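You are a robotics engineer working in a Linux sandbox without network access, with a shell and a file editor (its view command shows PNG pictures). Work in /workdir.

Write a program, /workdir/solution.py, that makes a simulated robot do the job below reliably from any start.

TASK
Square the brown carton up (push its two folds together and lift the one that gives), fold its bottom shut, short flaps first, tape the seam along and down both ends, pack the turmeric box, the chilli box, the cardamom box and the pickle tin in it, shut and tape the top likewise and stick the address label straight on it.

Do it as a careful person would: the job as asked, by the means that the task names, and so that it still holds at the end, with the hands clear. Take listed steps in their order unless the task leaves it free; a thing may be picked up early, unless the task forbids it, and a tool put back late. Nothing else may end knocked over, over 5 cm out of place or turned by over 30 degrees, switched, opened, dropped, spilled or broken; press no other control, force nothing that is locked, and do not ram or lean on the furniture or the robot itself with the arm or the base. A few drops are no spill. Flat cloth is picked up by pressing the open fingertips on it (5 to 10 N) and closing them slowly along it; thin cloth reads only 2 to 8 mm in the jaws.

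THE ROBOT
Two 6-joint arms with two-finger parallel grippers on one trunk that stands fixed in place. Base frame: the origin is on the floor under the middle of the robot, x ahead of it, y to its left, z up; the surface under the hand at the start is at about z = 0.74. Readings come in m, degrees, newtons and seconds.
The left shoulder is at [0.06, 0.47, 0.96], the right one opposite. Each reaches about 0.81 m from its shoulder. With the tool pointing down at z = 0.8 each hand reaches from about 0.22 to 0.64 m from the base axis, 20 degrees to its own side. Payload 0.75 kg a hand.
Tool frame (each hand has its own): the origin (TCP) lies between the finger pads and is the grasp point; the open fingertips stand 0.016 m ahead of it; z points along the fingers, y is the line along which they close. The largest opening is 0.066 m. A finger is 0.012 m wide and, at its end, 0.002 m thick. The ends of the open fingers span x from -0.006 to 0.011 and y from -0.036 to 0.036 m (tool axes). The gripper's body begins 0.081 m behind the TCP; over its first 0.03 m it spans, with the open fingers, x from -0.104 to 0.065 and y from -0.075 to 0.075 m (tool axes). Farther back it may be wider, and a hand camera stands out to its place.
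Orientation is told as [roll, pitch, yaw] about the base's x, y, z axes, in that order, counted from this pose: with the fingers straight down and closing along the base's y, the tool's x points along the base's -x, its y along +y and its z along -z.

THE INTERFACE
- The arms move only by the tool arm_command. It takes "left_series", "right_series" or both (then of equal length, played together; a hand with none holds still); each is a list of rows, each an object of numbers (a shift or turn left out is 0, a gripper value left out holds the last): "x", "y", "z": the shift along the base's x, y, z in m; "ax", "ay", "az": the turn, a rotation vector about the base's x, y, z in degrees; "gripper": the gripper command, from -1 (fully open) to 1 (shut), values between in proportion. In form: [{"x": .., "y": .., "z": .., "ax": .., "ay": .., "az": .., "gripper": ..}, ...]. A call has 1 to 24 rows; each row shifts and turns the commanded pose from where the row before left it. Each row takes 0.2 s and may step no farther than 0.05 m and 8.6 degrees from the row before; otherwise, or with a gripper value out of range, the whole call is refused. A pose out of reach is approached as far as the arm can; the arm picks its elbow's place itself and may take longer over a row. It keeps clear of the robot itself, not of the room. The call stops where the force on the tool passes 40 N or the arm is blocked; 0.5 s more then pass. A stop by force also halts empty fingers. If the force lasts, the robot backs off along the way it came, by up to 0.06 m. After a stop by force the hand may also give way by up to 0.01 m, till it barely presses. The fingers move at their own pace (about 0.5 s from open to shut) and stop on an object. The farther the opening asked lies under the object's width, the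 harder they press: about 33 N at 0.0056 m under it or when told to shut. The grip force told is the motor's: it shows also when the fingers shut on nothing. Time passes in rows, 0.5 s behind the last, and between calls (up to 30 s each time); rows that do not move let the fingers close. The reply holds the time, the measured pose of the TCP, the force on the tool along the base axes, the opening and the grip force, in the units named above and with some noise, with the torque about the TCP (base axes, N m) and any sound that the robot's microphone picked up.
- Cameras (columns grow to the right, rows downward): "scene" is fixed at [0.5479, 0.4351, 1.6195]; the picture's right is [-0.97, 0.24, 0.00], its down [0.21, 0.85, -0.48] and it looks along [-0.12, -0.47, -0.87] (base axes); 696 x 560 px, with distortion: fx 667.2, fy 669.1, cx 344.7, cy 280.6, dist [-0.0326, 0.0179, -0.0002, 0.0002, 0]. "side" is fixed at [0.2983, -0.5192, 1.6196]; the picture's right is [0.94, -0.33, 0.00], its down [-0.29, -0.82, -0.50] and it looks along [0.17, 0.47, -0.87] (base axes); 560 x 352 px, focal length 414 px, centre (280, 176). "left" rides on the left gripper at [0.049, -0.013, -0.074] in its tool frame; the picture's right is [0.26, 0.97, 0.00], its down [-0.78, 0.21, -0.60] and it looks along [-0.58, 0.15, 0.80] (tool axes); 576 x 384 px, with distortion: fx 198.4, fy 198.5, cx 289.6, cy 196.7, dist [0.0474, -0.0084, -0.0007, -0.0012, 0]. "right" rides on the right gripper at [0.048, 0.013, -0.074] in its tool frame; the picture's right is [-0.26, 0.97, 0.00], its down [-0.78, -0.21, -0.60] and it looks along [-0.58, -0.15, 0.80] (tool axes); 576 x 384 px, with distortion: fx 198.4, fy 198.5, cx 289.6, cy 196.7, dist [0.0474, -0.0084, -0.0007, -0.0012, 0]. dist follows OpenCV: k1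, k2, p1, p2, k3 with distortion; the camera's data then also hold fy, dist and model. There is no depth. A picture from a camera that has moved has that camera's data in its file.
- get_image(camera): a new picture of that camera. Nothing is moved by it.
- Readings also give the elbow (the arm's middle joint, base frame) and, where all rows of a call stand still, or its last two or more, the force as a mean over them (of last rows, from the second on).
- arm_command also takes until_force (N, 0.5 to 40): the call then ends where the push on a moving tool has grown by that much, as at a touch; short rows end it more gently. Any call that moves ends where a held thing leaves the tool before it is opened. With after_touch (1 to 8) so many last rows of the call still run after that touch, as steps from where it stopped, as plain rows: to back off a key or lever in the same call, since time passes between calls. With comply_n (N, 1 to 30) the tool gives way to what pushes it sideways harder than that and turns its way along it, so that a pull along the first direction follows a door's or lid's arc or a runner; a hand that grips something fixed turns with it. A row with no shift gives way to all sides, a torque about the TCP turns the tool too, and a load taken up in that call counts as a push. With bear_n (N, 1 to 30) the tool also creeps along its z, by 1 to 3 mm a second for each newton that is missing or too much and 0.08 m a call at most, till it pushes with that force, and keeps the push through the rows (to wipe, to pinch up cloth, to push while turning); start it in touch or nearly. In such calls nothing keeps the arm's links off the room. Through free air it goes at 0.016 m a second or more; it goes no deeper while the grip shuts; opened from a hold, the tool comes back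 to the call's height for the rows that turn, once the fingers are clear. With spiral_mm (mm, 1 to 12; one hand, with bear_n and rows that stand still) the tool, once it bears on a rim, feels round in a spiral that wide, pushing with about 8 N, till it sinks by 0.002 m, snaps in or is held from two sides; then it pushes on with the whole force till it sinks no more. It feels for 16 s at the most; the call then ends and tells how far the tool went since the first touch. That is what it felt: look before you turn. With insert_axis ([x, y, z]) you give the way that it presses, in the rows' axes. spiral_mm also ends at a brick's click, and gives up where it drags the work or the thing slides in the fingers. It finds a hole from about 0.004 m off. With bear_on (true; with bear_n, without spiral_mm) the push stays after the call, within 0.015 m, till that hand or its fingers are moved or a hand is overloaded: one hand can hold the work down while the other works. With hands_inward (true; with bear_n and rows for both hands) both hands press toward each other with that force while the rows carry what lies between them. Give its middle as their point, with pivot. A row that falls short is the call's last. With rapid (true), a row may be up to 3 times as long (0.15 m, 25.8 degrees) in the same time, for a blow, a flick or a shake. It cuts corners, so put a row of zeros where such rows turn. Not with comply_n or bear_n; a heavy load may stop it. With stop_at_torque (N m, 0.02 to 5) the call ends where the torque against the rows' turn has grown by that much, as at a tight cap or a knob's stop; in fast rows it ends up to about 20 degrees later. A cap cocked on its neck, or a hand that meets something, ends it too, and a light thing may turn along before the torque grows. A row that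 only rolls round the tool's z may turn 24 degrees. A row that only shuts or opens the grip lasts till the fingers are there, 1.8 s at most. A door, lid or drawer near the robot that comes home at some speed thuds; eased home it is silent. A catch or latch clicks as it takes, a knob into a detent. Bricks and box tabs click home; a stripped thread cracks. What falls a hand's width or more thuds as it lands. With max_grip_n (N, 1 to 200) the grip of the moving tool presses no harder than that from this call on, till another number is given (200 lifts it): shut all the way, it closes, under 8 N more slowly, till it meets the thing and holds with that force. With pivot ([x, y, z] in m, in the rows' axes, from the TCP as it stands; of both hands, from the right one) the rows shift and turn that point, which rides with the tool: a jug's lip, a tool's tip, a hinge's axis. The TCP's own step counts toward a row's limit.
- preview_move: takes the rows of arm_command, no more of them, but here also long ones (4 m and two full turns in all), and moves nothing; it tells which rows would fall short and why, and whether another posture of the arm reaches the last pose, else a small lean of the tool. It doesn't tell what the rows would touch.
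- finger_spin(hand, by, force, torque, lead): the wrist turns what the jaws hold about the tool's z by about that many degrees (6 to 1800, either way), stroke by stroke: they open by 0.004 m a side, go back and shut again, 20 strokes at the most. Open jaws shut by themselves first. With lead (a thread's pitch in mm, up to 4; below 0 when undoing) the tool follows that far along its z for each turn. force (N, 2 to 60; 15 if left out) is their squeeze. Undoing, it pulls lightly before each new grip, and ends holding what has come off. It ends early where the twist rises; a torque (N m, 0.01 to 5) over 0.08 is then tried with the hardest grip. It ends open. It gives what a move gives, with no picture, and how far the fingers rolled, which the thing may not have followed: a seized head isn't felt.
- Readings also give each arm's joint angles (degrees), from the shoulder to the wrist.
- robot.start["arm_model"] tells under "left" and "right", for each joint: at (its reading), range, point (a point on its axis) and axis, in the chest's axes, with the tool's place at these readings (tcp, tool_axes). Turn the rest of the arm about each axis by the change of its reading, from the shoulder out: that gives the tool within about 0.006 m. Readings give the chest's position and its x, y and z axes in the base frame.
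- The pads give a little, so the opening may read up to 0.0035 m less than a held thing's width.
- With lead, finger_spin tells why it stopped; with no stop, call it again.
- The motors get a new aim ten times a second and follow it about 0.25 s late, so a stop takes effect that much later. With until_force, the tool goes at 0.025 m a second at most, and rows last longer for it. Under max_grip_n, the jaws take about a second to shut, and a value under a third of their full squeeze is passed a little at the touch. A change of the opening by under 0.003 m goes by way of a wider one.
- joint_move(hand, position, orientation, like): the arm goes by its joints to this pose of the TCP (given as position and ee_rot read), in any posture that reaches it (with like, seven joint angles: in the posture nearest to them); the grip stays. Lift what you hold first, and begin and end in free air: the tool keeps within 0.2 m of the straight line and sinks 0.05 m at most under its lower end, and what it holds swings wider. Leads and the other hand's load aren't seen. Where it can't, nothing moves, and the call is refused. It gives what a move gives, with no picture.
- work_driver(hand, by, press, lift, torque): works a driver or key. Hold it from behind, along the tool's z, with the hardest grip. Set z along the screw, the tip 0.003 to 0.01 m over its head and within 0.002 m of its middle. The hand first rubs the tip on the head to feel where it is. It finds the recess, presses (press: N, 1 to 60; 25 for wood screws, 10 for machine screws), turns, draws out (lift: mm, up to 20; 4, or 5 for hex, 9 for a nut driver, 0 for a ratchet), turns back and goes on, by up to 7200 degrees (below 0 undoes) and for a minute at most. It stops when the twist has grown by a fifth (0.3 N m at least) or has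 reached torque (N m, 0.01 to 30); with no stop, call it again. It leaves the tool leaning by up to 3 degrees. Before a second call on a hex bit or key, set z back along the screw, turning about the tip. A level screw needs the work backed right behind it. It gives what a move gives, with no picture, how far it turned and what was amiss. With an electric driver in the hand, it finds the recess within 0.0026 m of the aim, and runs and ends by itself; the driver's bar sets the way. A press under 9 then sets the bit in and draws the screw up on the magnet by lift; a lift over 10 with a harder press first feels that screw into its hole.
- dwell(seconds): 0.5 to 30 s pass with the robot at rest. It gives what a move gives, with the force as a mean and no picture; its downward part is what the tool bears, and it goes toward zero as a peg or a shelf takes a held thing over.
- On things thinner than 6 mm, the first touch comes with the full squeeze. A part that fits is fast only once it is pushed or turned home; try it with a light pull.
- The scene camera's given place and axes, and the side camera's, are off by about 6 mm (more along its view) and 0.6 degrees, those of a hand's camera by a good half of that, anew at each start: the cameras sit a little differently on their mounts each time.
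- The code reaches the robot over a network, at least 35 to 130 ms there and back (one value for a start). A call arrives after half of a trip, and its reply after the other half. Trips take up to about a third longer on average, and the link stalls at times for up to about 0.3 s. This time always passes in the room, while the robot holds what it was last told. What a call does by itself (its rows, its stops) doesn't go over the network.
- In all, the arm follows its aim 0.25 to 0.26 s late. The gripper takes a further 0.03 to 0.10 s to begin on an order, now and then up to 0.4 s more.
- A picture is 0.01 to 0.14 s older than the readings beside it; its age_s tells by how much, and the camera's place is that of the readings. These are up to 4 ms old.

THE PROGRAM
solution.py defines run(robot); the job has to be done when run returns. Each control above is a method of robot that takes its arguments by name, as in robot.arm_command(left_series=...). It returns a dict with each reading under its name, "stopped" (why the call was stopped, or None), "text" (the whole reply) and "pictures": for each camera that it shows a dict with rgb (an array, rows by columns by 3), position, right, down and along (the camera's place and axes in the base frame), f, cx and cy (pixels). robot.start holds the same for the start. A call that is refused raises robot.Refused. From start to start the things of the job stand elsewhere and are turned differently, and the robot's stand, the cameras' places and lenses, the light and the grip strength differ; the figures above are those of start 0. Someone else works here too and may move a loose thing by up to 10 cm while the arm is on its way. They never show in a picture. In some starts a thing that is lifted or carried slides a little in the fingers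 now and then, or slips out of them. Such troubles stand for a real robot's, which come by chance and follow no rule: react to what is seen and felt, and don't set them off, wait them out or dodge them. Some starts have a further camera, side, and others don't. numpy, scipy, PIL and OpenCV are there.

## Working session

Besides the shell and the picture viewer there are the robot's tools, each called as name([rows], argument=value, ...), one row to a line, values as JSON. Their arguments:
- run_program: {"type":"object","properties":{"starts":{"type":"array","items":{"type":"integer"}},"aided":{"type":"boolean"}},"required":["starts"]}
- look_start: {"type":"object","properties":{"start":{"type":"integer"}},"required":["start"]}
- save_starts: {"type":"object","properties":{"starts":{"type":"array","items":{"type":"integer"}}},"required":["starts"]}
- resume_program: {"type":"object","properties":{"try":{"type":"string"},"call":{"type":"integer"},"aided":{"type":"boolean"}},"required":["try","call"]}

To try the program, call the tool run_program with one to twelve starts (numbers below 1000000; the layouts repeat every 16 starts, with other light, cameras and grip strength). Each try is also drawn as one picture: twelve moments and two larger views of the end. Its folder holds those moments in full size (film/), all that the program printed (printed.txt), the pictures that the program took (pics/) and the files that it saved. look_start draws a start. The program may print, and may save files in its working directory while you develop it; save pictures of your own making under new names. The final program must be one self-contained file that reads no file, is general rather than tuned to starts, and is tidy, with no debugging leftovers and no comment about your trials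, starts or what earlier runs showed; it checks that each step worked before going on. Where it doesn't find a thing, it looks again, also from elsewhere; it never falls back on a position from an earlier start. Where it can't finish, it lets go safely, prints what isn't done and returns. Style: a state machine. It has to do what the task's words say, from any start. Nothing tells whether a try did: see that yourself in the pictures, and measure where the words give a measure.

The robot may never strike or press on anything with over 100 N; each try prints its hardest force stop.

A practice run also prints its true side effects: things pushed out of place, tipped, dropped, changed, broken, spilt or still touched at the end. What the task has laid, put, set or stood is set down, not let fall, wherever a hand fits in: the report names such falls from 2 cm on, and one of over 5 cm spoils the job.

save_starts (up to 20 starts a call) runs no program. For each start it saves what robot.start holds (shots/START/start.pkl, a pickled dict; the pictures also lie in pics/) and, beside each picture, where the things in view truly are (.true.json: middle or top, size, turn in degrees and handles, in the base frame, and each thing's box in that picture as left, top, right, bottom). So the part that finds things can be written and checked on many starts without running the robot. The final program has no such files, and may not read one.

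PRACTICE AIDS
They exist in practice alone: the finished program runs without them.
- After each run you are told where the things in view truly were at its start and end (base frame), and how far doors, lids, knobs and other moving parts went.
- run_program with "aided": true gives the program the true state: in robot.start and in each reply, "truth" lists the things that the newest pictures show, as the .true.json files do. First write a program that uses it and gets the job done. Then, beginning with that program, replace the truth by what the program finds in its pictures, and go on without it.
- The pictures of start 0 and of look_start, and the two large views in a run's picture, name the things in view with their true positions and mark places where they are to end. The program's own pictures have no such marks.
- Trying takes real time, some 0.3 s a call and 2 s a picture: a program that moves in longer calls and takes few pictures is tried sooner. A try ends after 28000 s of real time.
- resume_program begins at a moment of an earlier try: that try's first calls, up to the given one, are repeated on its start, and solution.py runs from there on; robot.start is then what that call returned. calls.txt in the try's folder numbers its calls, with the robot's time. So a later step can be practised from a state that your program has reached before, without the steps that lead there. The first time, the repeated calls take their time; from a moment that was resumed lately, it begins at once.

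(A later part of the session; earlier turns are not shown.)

```bash
cd /workdir && wc -l src/* && cat src/60_job.py
```

```text
   143 src/10_geometry.py
   408 src/20_arms.py
   303 src/30_things.py
   306 src/40_sight.py
   142 src/50_bench.py
   719 src/60_job.py
   209 src/70_states.py
  2230 total
# ---------------------------------------------------------------- the goods

class GoodsWork(Bench):
    """Picking the goods up and putting them down."""
    HOLDS = [Hold(tilt, aside, roll) for tilt in (0, 20, 38) for aside in (0, -12, 12, -22, 22) for roll in (0, 180)]

    @staticmethod
    def way_down(good, hold):
        """From where the hand's camera sees a good, over it, to the grip."""
        grip = good.grasp(hold)
        return [good.grasp(hold, 0.035, WIDE).shifted(-grip.axes[:, 2] * 0.035), good.grasp(hold, 0.035), grip]

    @staticmethod
    def wrist_down(q):
        return q[4] > 0

    def room_at(self, arm, good, hold):
        first, _, grip = self.way_down(good, hold)
        beyond = grip.shifted(unit(grip.place - arm.shoulder) * 0.005 - UP * 0.003)
        if not any(map(self.wrist_down, arm.postures(beyond))):
            return -1
        return arm.room_along([first, grip], self.obstacles(good.name, "table"), fitting=self.wrist_down)

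    def lift_good(self, arm, turned, hold):
        """Pick up a good, turned as given, where it is seen to lie; False if it no longer lies about there."""
        body, good = self.body, self.things[turned.name]
        good.become(turned)
        body.approach(arm, [self.way_down(good, hold)], good.name, self.wrist_down)
        if self.see(good.name, arm) > 0.012:
            return False
        _, above, grip = self.way_down(good, hold)
        body.move_one(arm, above, step=0.015)
        body.correct(arm)
        body.move_one(arm, grip, step=0.008)
        body.move_one(arm, Goal(opening=0))
        if abs(arm.width - good.size[1]) > 0.007:
            raise Trouble("the %s is not in the jaws" % good.name)
        hand, good.fallen = arm.hand, False
        arm.hold(self.things.pop(good.name), 1.2, np.c_[(good.balls()[:, :3] - hand.place) @ hand.axes, np.full(3, 0.022)])
        self.grip = hold
        body.move_one(arm, good.grasp(hold, 0.065), step=0.02)
        return True

    def put_down(self, arm, spot):
        body = self.body
        body.approach(arm, [[spot.grasp(self.grip, 0.05), spot.grasp(self.grip)]], spot.name, self.wrist_down)
        body.move_one(arm, spot.grasp(self.grip, -0.002), step=0.012)
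        arm.hold(None)
        self.things[spot.name] = spot
        body.move_one(arm, Goal(opening=WIDE))
        body.move_one(arm, spot.grasp(self.grip, 0.065), step=0.02)

    def free_spots(self, good):
        """Places on the table for a good, each with the room round it."""
        boxes, table = self.obstacles(good.name, "table"), self.table
        for x in np.arange(table.near + 0.05, 0.57, 0.02):
            for y in np.arange(table.left - 0.045, -0.06, -0.02):
                for yaw in [good.yaw] + [bearing(vec(x, y, 0) - arm.shoulder) for arm in self.arms]:
                    spot = replace(good, x=x, y=y, yaw=yaw)
                    room = clearance(spot.balls(), boxes)
                    if room > 0.016:
                        yield room, spot

    def grips(self, arm, good):
        """The ways to take a good, each with its room; best first."""
        found = [(min(self.room_at(arm, turned, hold), 0.015) - (hold.tilt + 3 * abs(hold.aside)) / 1e4, turned, hold)
                 for turned in good.turns() for hold in self.HOLDS if not (good.round and hold.aside)]
        return sorted((grip for grip in found if grip[0] > -0.014), key=lambda grip: -grip[0])[:10]

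    def relocate(self, good, spots):
        """Take a good to the first of the spots that a hand can take it to; False if there is none."""
        for arm, other in (self.arms, self.arms[::-1]):
            for _, turned, hold in self.grips(arm, good):
                ends = (end for spot in spots for end in sorted(spot.turns(), key=lambda s: abs(wrap(s.yaw - turned.yaw)))[:2])
                end = next((end for end in ends if self.room_at(arm, end, hold) > 0.008), None)
                if end:
                    self.body.rest(other)
                    if self.lift_good(arm, turned, hold):
                        self.put_down(arm, end)
                    return True
        return False

    @staticmethod
    def in_the_way(good, keep_out, margin):
        balls, boxes = keep_out
        return min(clearance(balls, good.boxes()), clearance(good.balls(), boxes)) < margin

    def park(self, goods, keep_out):
        """Put one of the goods where it is not in the way, or else nearer to the left hand."""
        for good in sorted(goods, key=lambda g: -g.y):
            spots = [spot for _, spot in sorted(self.free_spots(good),
                                                key=lambda pair: norm(pair[1].foot - good.foot) / 8 - min(pair[0], 0.035))]
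            for margin in (0.028, 0.018):
                if self.relocate(good, [spot for spot in spots if not self.in_the_way(spot, keep_out, margin)][:120]):
                    return True
            reach = min(norm(good.foot - self.left.shoulder) - 0.05, 0.66)
            if self.relocate(good, [spot for spot in spots if norm(spot.foot - self.left.shoulder) < reach][:120]):
                return True
        return False

    def packing_grip(self, good, hold):
        """The good, turned as the right hand best takes it for packing; None where it cannot."""
        room, turned = max(((min(self.room_at(self.right, turned, hold), 0.02) - abs(wrap(turned.yaw - 65)) / 1e5, turned)
                            for turned in good.turns()), key=lambda grip: grip[0])
        return turned if room > 0.006 else None

    def hand_over(self, goods, hold):
        """Put one of the goods where the right hand can take it."""
        handy = vec(self.carton.x - 0.03, 0.03, self.table.height)
        for good in goods:
            spots = sorted(self.free_spots(good), key=lambda pair: norm(pair[1].foot - handy) - min(pair[0], 0.05))
            if self.relocate(good, [spot for _, spot in spots[:150] if self.room_at(self.right, spot, hold) > 0.014]):
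                return True
        return False

    def put_inside(self, along, side):
        """Set the good in the right hand on the carton's floor, beside its near or far wall."""
        body, arm, c, good = self.body, self.right, self.carton, self.right.held

        def inside(short, out, lift):
            axes = turn(-c.along * 24 * side) @ leaning(c.along, self.grip.tilt)
            return Goal(c.at(along - short, out * side, good.grip_height + 0.008 - c.DEPTH + lift) + axes @ FINGERTIP, axes)
        self.reach_one("carton", arm, lambda: [[inside(0.015, 0.029, up) for up in (0.2, 0)]], fitting=self.wrist_down)
        body.move(right=inside(0.015, 0.029, 0.13), step=0.025)
        body.correct(arm)
        body.move(right=[inside(0.015, 0.029, 0.055), inside(0.015, 0.038, 0.04), inside(0.015, 0.038, 0.01),
                         inside(0, 0.038, 0.006), inside(0, 0.038, 0)], step=0.01, may_stop=True)
        if arm.width < 0.02:
            raise Trouble("the %s has slipped out" % good.name)
        if arm.now.place[2] > inside(0, 0, c.DEPTH - good.size[2] - 0.016).place[2]:
            raise Trouble("the %s does not go down" % good.name)
        arm.hold(None)
        body.move(right=Goal(opening=min(good.size[1] + 0.012, WIDE)))
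        body.move(right=[inside(0.008, 0.034, 0.04), inside(0.012, 0.034, 0.2)], step=0.02)


# ---------------------------------------------------------------- the carton

class CartonWork(Bench):
    """Moving, squaring, folding and turning the carton."""

    @property
    def work_place(self):
        """Where the carton is shut and taped: well on the table and in reach of both hands."""
        upright = isinstance(self.carton, Carton) and self.carton.upright
        return Carton(0.436 if upright else np.clip(self.table.near + 0.115, 0.41, 0.427), -0.19, 27, self.table.height)

    @property
    def packing_place(self):
        return Carton(0.44, -0.22, 0, self.table.height, upright=True)

    @property
    def holding(self):
        """The left hand pressing the long flaps down, a finger on each."""
        c = self.carton
        return Goal(c.at(0.074, 0, 0.007), leaning(-c.along, 42), WIDE, -UP * 16 - c.along * 2)

    @staticmethod
    def at_fold(flat, arm, along, up, tilt):
        return Goal(flat.at(along, -0.01, up), leaning(arm.sign * flat.along, tilt), 0.05)

    def squaring_way(self, flat, arm, beyond=0.0):
        """Where a hand goes while it opens the flat carton."""
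        left = ((0.256, 0.04, 18), (0.256, 0.002, 18), (0.234 - beyond, 0.002, 18), (0.24, 0.01, 36),
                (0.242, 0.014, 45), (0.244, 0.017, 54))
        right = (-0.186, 0.04, 22), (-0.186, 0.004, 22), (-0.128, 0.055, 17), (-0.09, 0.15, 10), (0.07, 0.17, 22)
        return [self.at_fold(flat, arm, *step) for step in (left if arm is self.left else right)]

    def goods_keep_out(self, site):
        """Balls round the left hand, and boxes round the carton, while it is opened at a site and stood up."""
        hand = [self.left.balls(q, 0.05) for goal in self.squaring_way(site, self.left)[1::3]
                for q in self.left.postures(goal)[:1]]
        swept = [site.with_values(values).patch()[1] for values in np.linspace(self.carton.values, site.values, 4)[1:]]
        standing = self.work_place.patch()[1]._replace(half=vec(0.11, 0.19, 0.3))
        return np.vstack(hand), ([] if site is self.carton else swept) + [standing]

    def suits(self, site, margin):
        """Whether the carton can be opened at a site once the goods are out of the way."""
        fixed = self.obstacles("carton", "table", *GOODS)
        rim = np.array([(*site.at(along, ahead, 0.02), 0) for along in np.linspace(-0.17, 0.24, 15) for ahead in (0, 0.1365)])
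        return (min(site.at(along, 0, 0)[0] for along in (-0.17, 0.24)) > self.table.near + 0.04 + margin
                and abs(site.yaw) < 22 and clearance(rim, fixed) > 0.008 + margin
                and all(arm.room_along(self.squaring_way(site, arm, 1.5 * margin), fixed, 12 + 300 * margin) > margin / 2
                        and any(arm.room_along(path[:2], fixed, 12) > 0.002 + margin / 2
                                for path, _ in self.tube_grips(Tube(*site.values, site.table, 70), arm))
                        for arm in self.arms))

    def squaring_site(self):
        """The site for opening the carton that takes the least dragging and clearing, and the goods in its way."""
        flat, best = self.carton, None
        moves = [vec(x / 50, y / 50, 0) for x in range(-8, 4) for y in range(-7, 9)]
        for effort, move in sorted(((norm(m) + 0.03 * m.any(), m) for m in moves), key=lambda pair: pair[0]):
            site, margin = (flat.with_values(flat.values + move), 0.01) if effort else (flat, 0)
            if (best is None or effort < best[0]) and self.suits(site, margin):
                keep_out = self.goods_keep_out(site)
                goods = [good for good in self.goods if self.in_the_way(good, keep_out, 0.005 + margin)]
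                effort += sum(1 if good.name in self.stuck else 0.05 for good in goods)
                if best is None or effort < best[0]:
                    best = effort, site, goods
        if not best:
            raise Trouble("there is no room to open the carton")
        return best[1:]

    def drag_flat(self, site):
        """Press the open fingertips on the middle of the flat carton and slide it to a site."""
        flat = self.carton

        def plan():
            middle = flat.at(0.03, 0, 0.014)
            shift = site.at(0.03, 0, 0.014) - middle
            for tilt in (0, 15, 28):
                on = Goal(middle, leaning(heading(bearing(middle - self.right.shoulder)), tilt), WIDE)
                sliding = on.pushing(unit(shift) * 4 - UP * 12)
                yield [on.shifted(UP * 0.05), on, on.pushing(-UP * 12), sliding, sliding.shifted(shift),
                       on.shifted(shift), on.shifted(shift + UP * 0.06)]
        self.body.move(right=self.reach_one("carton", self.right, plan)[1:], step=0.008)
        flat.become(site)
        self.see("carton")

    def open_flat(self):
        """Push the folds together till the carton buckles, and lift the right one."""
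        body, flat = self.body, self.carton
        left, right = (partial(self.at_fold, flat, arm) for arm in self.arms)

        def span():
            return norm(self.left.now.place - self.right.now.place)
        self.reach_both(lambda arm: [self.squaring_way(flat, arm)])
        body.move([left(0.256, 0.002, 18), left(0.244, 0.002, 18)], right(-0.186, 0.004, 22), step=0.008)
        body.move(right=right(-0.148, 0.006, 22), step=0.004)
        shut = span()
        body.move(left(0.236, 0.017, 52), right(-0.128, 0.055, 17), step=0.003)
        for more in (0.006, 0.014, 0.022):
            body.move(left(0.238 - more / 2, 0.018, 54 + more * 200), right(-0.128 + more, 0.075, 25), step=0.004)
            if shut - span() > 0.007:
                break
        else:
            body.move([left(0.244, 0.004, 18), left(0.256, 0.004, 18)],
                      [right(-0.16, 0.006, 22), right(-0.186, 0.006, 22)], step=0.006)
            raise Trouble("the carton did not open")

    def at_folds(self, corner, lift, gap=0.0):
        """Both hands at the folds of the carton opened so far; past square its left fold rises."""
        flat, tipped = self.carton, max(corner - 90, 0)
        along = flat.LONG * (1 - cos(tipped)) - flat.SHORT * cos(corner - tipped) - 0.005 - gap
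        return (self.at_fold(flat, self.left, flat.LONG + 0.003 + gap, lift + flat.LONG * sin(tipped), 53),
                self.at_fold(flat, self.right, along, lift / 2 - 0.004 + flat.SHORT * sin(corner - tipped), 10 + tipped / 4))

    def bend_square(self, start):
        """Bend the carton as far past square as it goes, so that it stays open, and let it spring back."""
        flat = self.carton
        self.move_both([self.at_folds(corner, 0.018) for corner in np.linspace(start, 139, 9)], step=0.01)
        self.move_both([self.at_folds(corner, 0.006) for corner in (120, 105, 90, 80)], step=0.012)
        self.things["carton"] = Tube(flat.x, flat.y, flat.yaw, flat.table, 72)
        self.body.move([self.left.by(flat.along * 0.02 + UP * up) for up in (0, 0.05)],
                       [self.right.by(-flat.along * 0.02 + UP * up) for up in (0.008, 0.05)], step=0.012)
        self.see("carton")

    @staticmethod
    def at_end(arm, middle, along, tilt, roll, gap=0.0, slant=0, opening=0.06):
        """A hand that presses both fingertips on its end of the carton, or stands off from it by a gap."""
        inwards = arm.sign * along
        axes = about_z(-arm.sign * slant) @ leaning(inwards, tilt) @ about_z(arm.sign * roll)
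        return Goal(middle - inwards * (Carton.LENGTH / 2 + 0.002 + gap), axes, opening, NONE if gap else inwards * 4.5)
< truncated lines 273-454 >
...           tilt = a + 4 - droop * a / 72
                path.append(Goal(first + (last - first) * min(a / 48, 1) + UP * (0.197 * sin(a) - 0.02 * (1 - cos(a))),
                                 tool_axes(-nose * sin(tilt) - UP * cos(tilt), nose)))
            yield [Goal(first + UP * 0.07, path[0].axes, 0.05)] + path + [Goal(path[-1].place + UP * 0.06)]

    def take_gun(self):
        body, arm, gun = self.body, self.right, self.things["gun"]
        if isinstance(gun, FallenGun):
            raise Trouble("the tape gun was not found")
        arm.point = NONE
        path = self.reach_one("gun", arm, partial(self.gun_grips, gun), fitting=self.wrist_for_gun)
        body.move(right=path[1], step=0.012)
        body.move(right=Goal(opening=0))
        if not 0.015 < arm.width < 0.03:
            raise Trouble("the tape gun is not in the jaws")
        self.gun_home = self.gun_home or replace(gun)
        jaws = gun.in_jaws(np.zeros(6))
        arm.hold(self.things.pop("gun"), gun.WEIGHT / 2, [(*jaws.at(ball[:3]), ball[3]) for ball in gun.BALLS])
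        body.move(right=path[2:], step=0.02)
        arm.weight = gun.WEIGHT
        for q in self.HANGING:
            body.swing(arm, q)

    def put_gun_back(self, droop=0.0):
        """Lay it down at its place; till the top is shut, no nearer than leaves the hand room for the flaps."""
        body, arm, place = self.body, self.right, replace(self.gun_home)
        if not self.carton.upright:
            place.y = min(place.y, -0.545)
        for q in self.HANGING[::-1] if arm.aim[4] < 0 else ():
            body.swing(arm, q)
        arm.point = NONE
        chosen = body.choose(arm, self.gun_grips(place, droop), "carton", self.wrist_for_gun)
        if not chosen:
            raise Trouble("the tape gun's place is out of reach")
        path, q = chosen
        body.swing(arm, plan_lines({arm: path}, {arm: q})[-1][arm][0])
        body.correct(arm)
        body.move(right=[goal.shifted(UP * 0.01) for goal in path[-2:0:-1]], step=0.015)
        arm.hold(None)
        self.things["gun"] = place
        body.move(right=path[1], step=0.004)
        body.move(right=Goal(opening=0.05))
        body.move(right=path[0], step=0.02)
        arm.point = FINGERTIP

    def tip_fallen_gun(self):
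        """Push it from its edge onto its side plate."""
        gun = self.things["gun"]

        def plan():
            hub = gun.frame.at(gun.BALLS[2, :3])
            for tilt in (0, 20):
                axes = leaning(heading(bearing(hub - self.right.shoulder)), tilt)
                yield [Goal(hub + gun.frame.axes[:, 2] * out + UP * up, axes, 0.002)
                       for out, up in ((0.06, 0.13), (0.06, 0.036), (-0.025, 0.036), (-0.025, 0.13))]
        self.body.move(right=self.reach_one("gun", self.right, plan)[1:], step=0.008)

    def pick_up_fallen_gun(self):
        """Take it by the handle's end, so that it swings nose down between the jaws, and lay it down at its place."""
        body, arm, gun, home = self.body, self.right, self.things["gun"], self.gun_home
        end, length, nose = vec(-0.03, 0, 0), 0.278, heading(home.yaw)
        high = vec(0.4, -0.55, home.table + length + 0.05)

        def lifting():
            for tilt, aside in product((0, 20, -20), (0, 12, -12)):
                first = gun.foot + gun.frame.axes @ end + UP * 0.023
                towards = heading(gun.yaw + gun.roll + aside)
                yield [Goal(first + UP * 0.09, leaning(towards, tilt), 0.05), Goal(first), Goal(first + UP * 0.1),
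                       Goal(high, leaning(towards, 0))]

        def laying(short):
            last = home.frame.at(end)
            return [Goal(last + nose * (length * (1 - cos(a)) - short * min(a / 30, 1)) + UP * (length * sin(a) + up),
                         leaning(nose, a * 0.55))
                    for a, up in [(74, 0.04)] + [(a, -0.003) for a in np.linspace(74, 0, 9)]] + [Goal(last + UP * 0.08)]
        arm.point = NONE
        path = self.reach_one("gun", arm, lifting, fitting=lambda q: q[4] > 0)
        body.move(right=path[1], step=0.012)
        body.move(right=Goal(opening=0))
        if not 0.015 < arm.width < 0.03:
            raise Trouble("the tape gun is not in the jaws")
        arm.hold(self.things.pop("gun"), gun.WEIGHT, (0, 0, 0.17, 0.06))
        body.move(right=path[2:], step=0.015)
        path = body.approach(arm, map(laying, (0, 0.04, 0.08, 0.12)), "gun", lambda q: q[4] > 0)
        body.move(right=path[1:-2], step=0.012)
        arm.hold(None)
        self.things["gun"] = FallenGun(*home.values, home.table)
        body.move(right=path[-2], step=0.006)
        body.move(right=Goal(opening=0.05))
        body.move(right=path[-1], step=0.02)
        arm.point = FINGERTIP

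    def see_gun_in_hand(self):
        """The gun's frame in tool axes."""
        gun, hand = self.right.held, self.right.hand
        found = fit(lambda values: gun.solids(hand.carrying(gun.in_jaws(values))), np.zeros(6),
                    (0.006, 0.001, 0.004, 1, 6, 1), self.eyes.look(*self.arms), (0.02, 0.015, 0.01, 0.005, 0.003))
        if found.support < 0.25 or self.right.width < 0.015:
            raise Trouble("the tape gun does not sit in the jaws")
        return gun.in_jaws(found.values)

    def roller(self, jaws, along, up, lean, push_along=0.0, push_up=0.0, skew=0):
        """The gun with its roller in the seam's plane, and its handle leaning towards the left end."""
        c = self.carton
        nose = -UP * cos(lean) - c.along * sin(lean)
        axes = turn(c.along * skew) @ np.column_stack([nose, np.cross(-c.across, nose), -c.across])
        return Goal(c.at(along, 0, up), axes @ jaws.axes.T, None, c.along * push_along + UP * push_up)

    def roll_up(self, roller, push):
        """Up the right end. On both ends the gun lies as flat as there is room for, so that the push does not wrench it."""
        low, high = (-61, -78) if self.carton.upright else (-84, -84)
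        return [roller(-0.16, -0.042, low), roller(-0.136, -0.042, low, push), roller(-0.136, -0.008, high, push, 1),
                roller(-0.134, 0.01, high, 4, 1), roller(-0.128, 0.03, high)]

    @staticmethod
    def roll_down(roller, lean, skew, push):
        """Over the left edge to a stand-off, onto that end, down it, and away over the blade."""
        skewed = partial(roller, skew=skew)
        low = skewed(0.136, max(-0.016 - lean / 3100, -0.043), lean, -push, -1.5)
        return [roller(0.124, 0.018, 8, 2, -8), roller(0.14, 0.02, 14, 2), roller(0.162, 0.02, 25), roller(0.162, 0.002, 50),
                skewed(0.149, -0.011, lean), skewed(0.136, -0.011, lean, -push, -1), low, low.pushing(NONE),
                roller(0.14, -0.038, 38), roller(0.16, -0.05, 14), roller(0.19, -0.055, 14), roller(0.195, 0.06, 20)]

    def hold_beside_seam(self):
        """The left hand makes way for the gun and holds the carton down by its far flap."""
        body, c = self.body, self.carton
        on = Goal(c.at(0.092, 0.068, 0.011))
        aside = self.left.first_possible(
            [Goal(c.at(0.08, 0, 0.03)),
             Goal(c.at(0.117, 0.072, 0.035), leaning(-heading(c.yaw + slant), 63) @ about_z(-40), 0.01),
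             on.shifted(UP * 0.009), on.pushing(-UP * 15), Goal(c.at(0.077, 0.068, 0))] for slant in range(46, 75, 2))
        body.move(left=aside[:2])
        body.correct(self.left)
        body.move(left=aside[2:4], step=0.01)

    def draw_tape(self, jaws, push):
        """Roll up the right end, along the seam and down the left end, and cut; tells whether the tape snapped before."""
        body, c, arm = self.body, self.carton, self.right
        arm.point, roller = jaws.at(Gun.ROLLER), partial(self.roller, jaws)
        self.reach_one("carton", arm, lambda: [self.roll_up(roller, push)])
        for harder in (0, 2.5):
            body.heard = ""
            body.move(right=self.roll_up(roller, push + harder), step=0.005)
            if "rip" in body.heard:
                break
            body.move(right=arm.by(-c.along * 0.035))
        else:
            raise Trouble("the tape does not take on the right end")
        body.heard = ""
        body.move(right=[roller(-0.12, 0.034, 8), roller(-0.106, 0.032, 8)])
        body.correct(arm)
        body.move(right=[roller(-0.106, 0.018, 8), roller(-0.103, 0.018, 8, 1, -9)], step=0.005)
        top = arm.now.place[2] - c.rim
        if top < 0.006:
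            raise Trouble("the roller slid off the edge")
        body.move(right=[roller(along, top, 7, 1, -4.5 - push) for along in (-0.1, -0.015)], step=0.008)
        self.hold_beside_seam()
        body.move(right=roller(0.1, top, 7, 1, -4.5 - push), step=0.008)
        way = arm.first_possible([self.roll_down(roller, *slant, push) for slant in self.SLANTS], self.obstacles("carton"))
        body.move(right=way[:5], step=0.006)
        body.correct(arm)
        body.move(self.left.goal.pushing(self.left.push + c.along * 3), way[5], step=0.004)
        snapped = "snap" in body.heard
        body.move(right=way[6], step=0.005)
        body.move(right=way[7:], step=0.012)
        c.flaps[:] = 90
        body.move(left=self.left.back(0.1))
        body.rest(self.left)
        return snapped

    def tape_gaps(self):
        """Look at both ends and the seam; gives the places that show bare card where the tape belongs."""
        c = self.carton
        for arm in self.arms:
            self.body.approach(arm, [[Goal(c.at(-arm.sign * 0.155, 0, 0.05), leaning(arm.sign * c.along, tilt), WIDE)]
                                     for tilt in (28, 35, 42, 50)])
        views = self.eyes.look(*self.arms)
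        if not self.recognise("carton", views) or not self.carton.taped:
            raise Trouble("the tape does not hold the flaps")
        c = self.carton
        top, end = c.STEP + c.BOARD / 2, (c.LENGTH + c.BOARD) / 2
        places = {"the right end": ([(-end, up) for up in np.linspace(-0.028, -0.006, 6)], -c.along),
                  "the left end": ([(end, up) for up in np.linspace(-0.028, -0.006, 6)], c.along),
                  "the seam": ([(along, top) for along in np.linspace(-0.11, 0.11, 18)], UP)}
        gaps = []
        for name, (spots, outwards) in places.items():
            points = np.array([[c.at(along, across, up) for across in (-0.045, -0.01, 0.01, 0.045)] for along, up in spots])
            steps = np.fmax.reduce([view.tint_step(points, outwards) for view in views])
            if np.sum(steps < np.fmax.reduce(steps / 3, initial=0.035)) > 1:
                gaps.append(name)
        return gaps


# ---------------------------------------------------------------- the label

class LabelWork(Bench):
    """Taking the label from the feeder and sticking it on the near top flap."""

    @staticmethod
    def label_grip(middle, yaw, skew, side, back, up):
        """The fingers, nearly level, on the free end of a label that lies flat at `middle`."""
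        return Goal(middle - heading(yaw) * (0.043 + back) + UP * up,
                    tool_axes(heading(yaw + skew) * cos(15) - UP * sin(15), heading(yaw + skew + 90 * side)))

    def label_spot(self, along=0.0):
        return self.carton.at(along, -0.041, Carton.STEP + Carton.BOARD / 2)

    def laying(self, hold):
        """The hand's way down with the label, and away from it."""
        return [self.label_grip(self.label_spot(), self.carton.yaw - 90, *hold, back, up) for back, up in
                ((-0.011, 0.08), (-0.011, 0.048), (-0.005, 0.03), (-0.002, 0.016), (0.038, 0.016), (0.07, 0.056))]

    def take_label(self):
        body, arm, feeder = self.body, self.left, self.things["feeder"]

        def plan(hold):
            way = [self.label_grip(feeder.foot + UP * feeder.HEIGHT, feeder.yaw, *hold, back, up)
                   for back, up in ((0.035, 0), (0, 0), (0.015, 0.012), (0.04, 0.07))]
            return [[way[0]._replace(opening=0.03)] + way[1:]]
        holds = [(skew, side) for skew in (0, -20, 20, -35) for side in (1, -1)]
        rooms = [arm.room_along(plan(hold)[0], self.obstacles("feeder", "table"), 0)
                 if body.choose(arm, [self.laying(hold)], "carton") else -1 for hold in holds]
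        hold = holds[np.argmax(np.minimum(rooms, 0.008))]
        towards = heading(bearing(feeder.foot - arm.shoulder))
        self.reach_one("feeder", arm, lambda: [[Goal(feeder.foot + UP * 0.17 - towards * back, leaning(towards, 35), WIDE)]
                                               for back in (0.04, 0.08)])
        path = body.approach(arm, plan(hold), "feeder")
        body.move(left=path[1], step=0.008)
        body.move(left=Goal(opening=0))
        body.move(left=path[2:], step=0.008)
        arm.hold("label", 0.0, (0, 0, 0.075, 0.04))
        self.grip = hold

    def see_label(self, root, yaw, spread):
        """Fit the label's shift, droop and turn about a point near its free end."""
        def build(values):
            axes = about_z(yaw + values[4]) @ about_y(values[3])
            return [("paper", Box(root + values[:3] + axes[:, 0] * 0.043, axes, Feeder.LABEL / 2))]
        return fit(build, np.zeros(5), spread, self.eyes.look(self.right), (0.03, 0.016, 0.008, 0.004))

    def stick_label(self, hold):
        """Lay it down, hold it with the right hand while the left lets go, and press it on; gives how askew it is."""
        body, c = self.body, self.carton

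        def dab(along):
            on = Goal(self.label_spot(along), leaning(c.along, 15), 0.05)
            return [on.shifted(UP * 0.015), on, on.pushing(-UP * 8)]
        watching = Goal(self.label_spot(-0.06) + UP * 0.16, leaning(c.along, 35), WIDE)
        body.approach(self.right, [[watching]])
        laying = self.reach_one("carton", self.left, lambda: [self.laying(hold)])
        seen = self.see_label(self.left.now.place, c.yaw - 90, (0.005, 0.005, 0.003, 15, 8))
        if seen.support < 0.3:
            self.left.hold(None)
            raise Trouble("the label is not in the jaws")
        if seen.sure:
            laying = [Goal(goal.place - seen.values[:3] * vec(1, 1, 0), about_z(-seen.values[4]) @ goal.axes)
                      for goal in laying]
        body.move(left=laying[:-2], step=0.005)
        body.approach(self.right, [[dab(-0.03)[0].shifted(UP * 0.03)] + dab(-0.03)])
        body.move(right=dab(-0.03), step=0.008)
        self.left.hold(None)
        body.move(left=Goal(opening=0.012))
        body.move(left=laying[-2], step=0.004)
        body.move(left=laying[-1])
        lifted = dab(-0.03)[0]
        for along in (-0.048, -0.012, 0.008, 0.028, 0.048):
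            body.move(right=[lifted] + dab(along), step=0.01)
            lifted = dab(along)[0]
        body.move(right=[lifted, watching.shifted(-UP * 0.06)])
        body.rest(self.left)
        self.see("carton")
        seen = self.see_label(self.label_spot(0.043), c.yaw - 90, (0.015, 0.015, 0.001, 1, 10))
        return abs(seen.values[4]) if seen.sure else None
```

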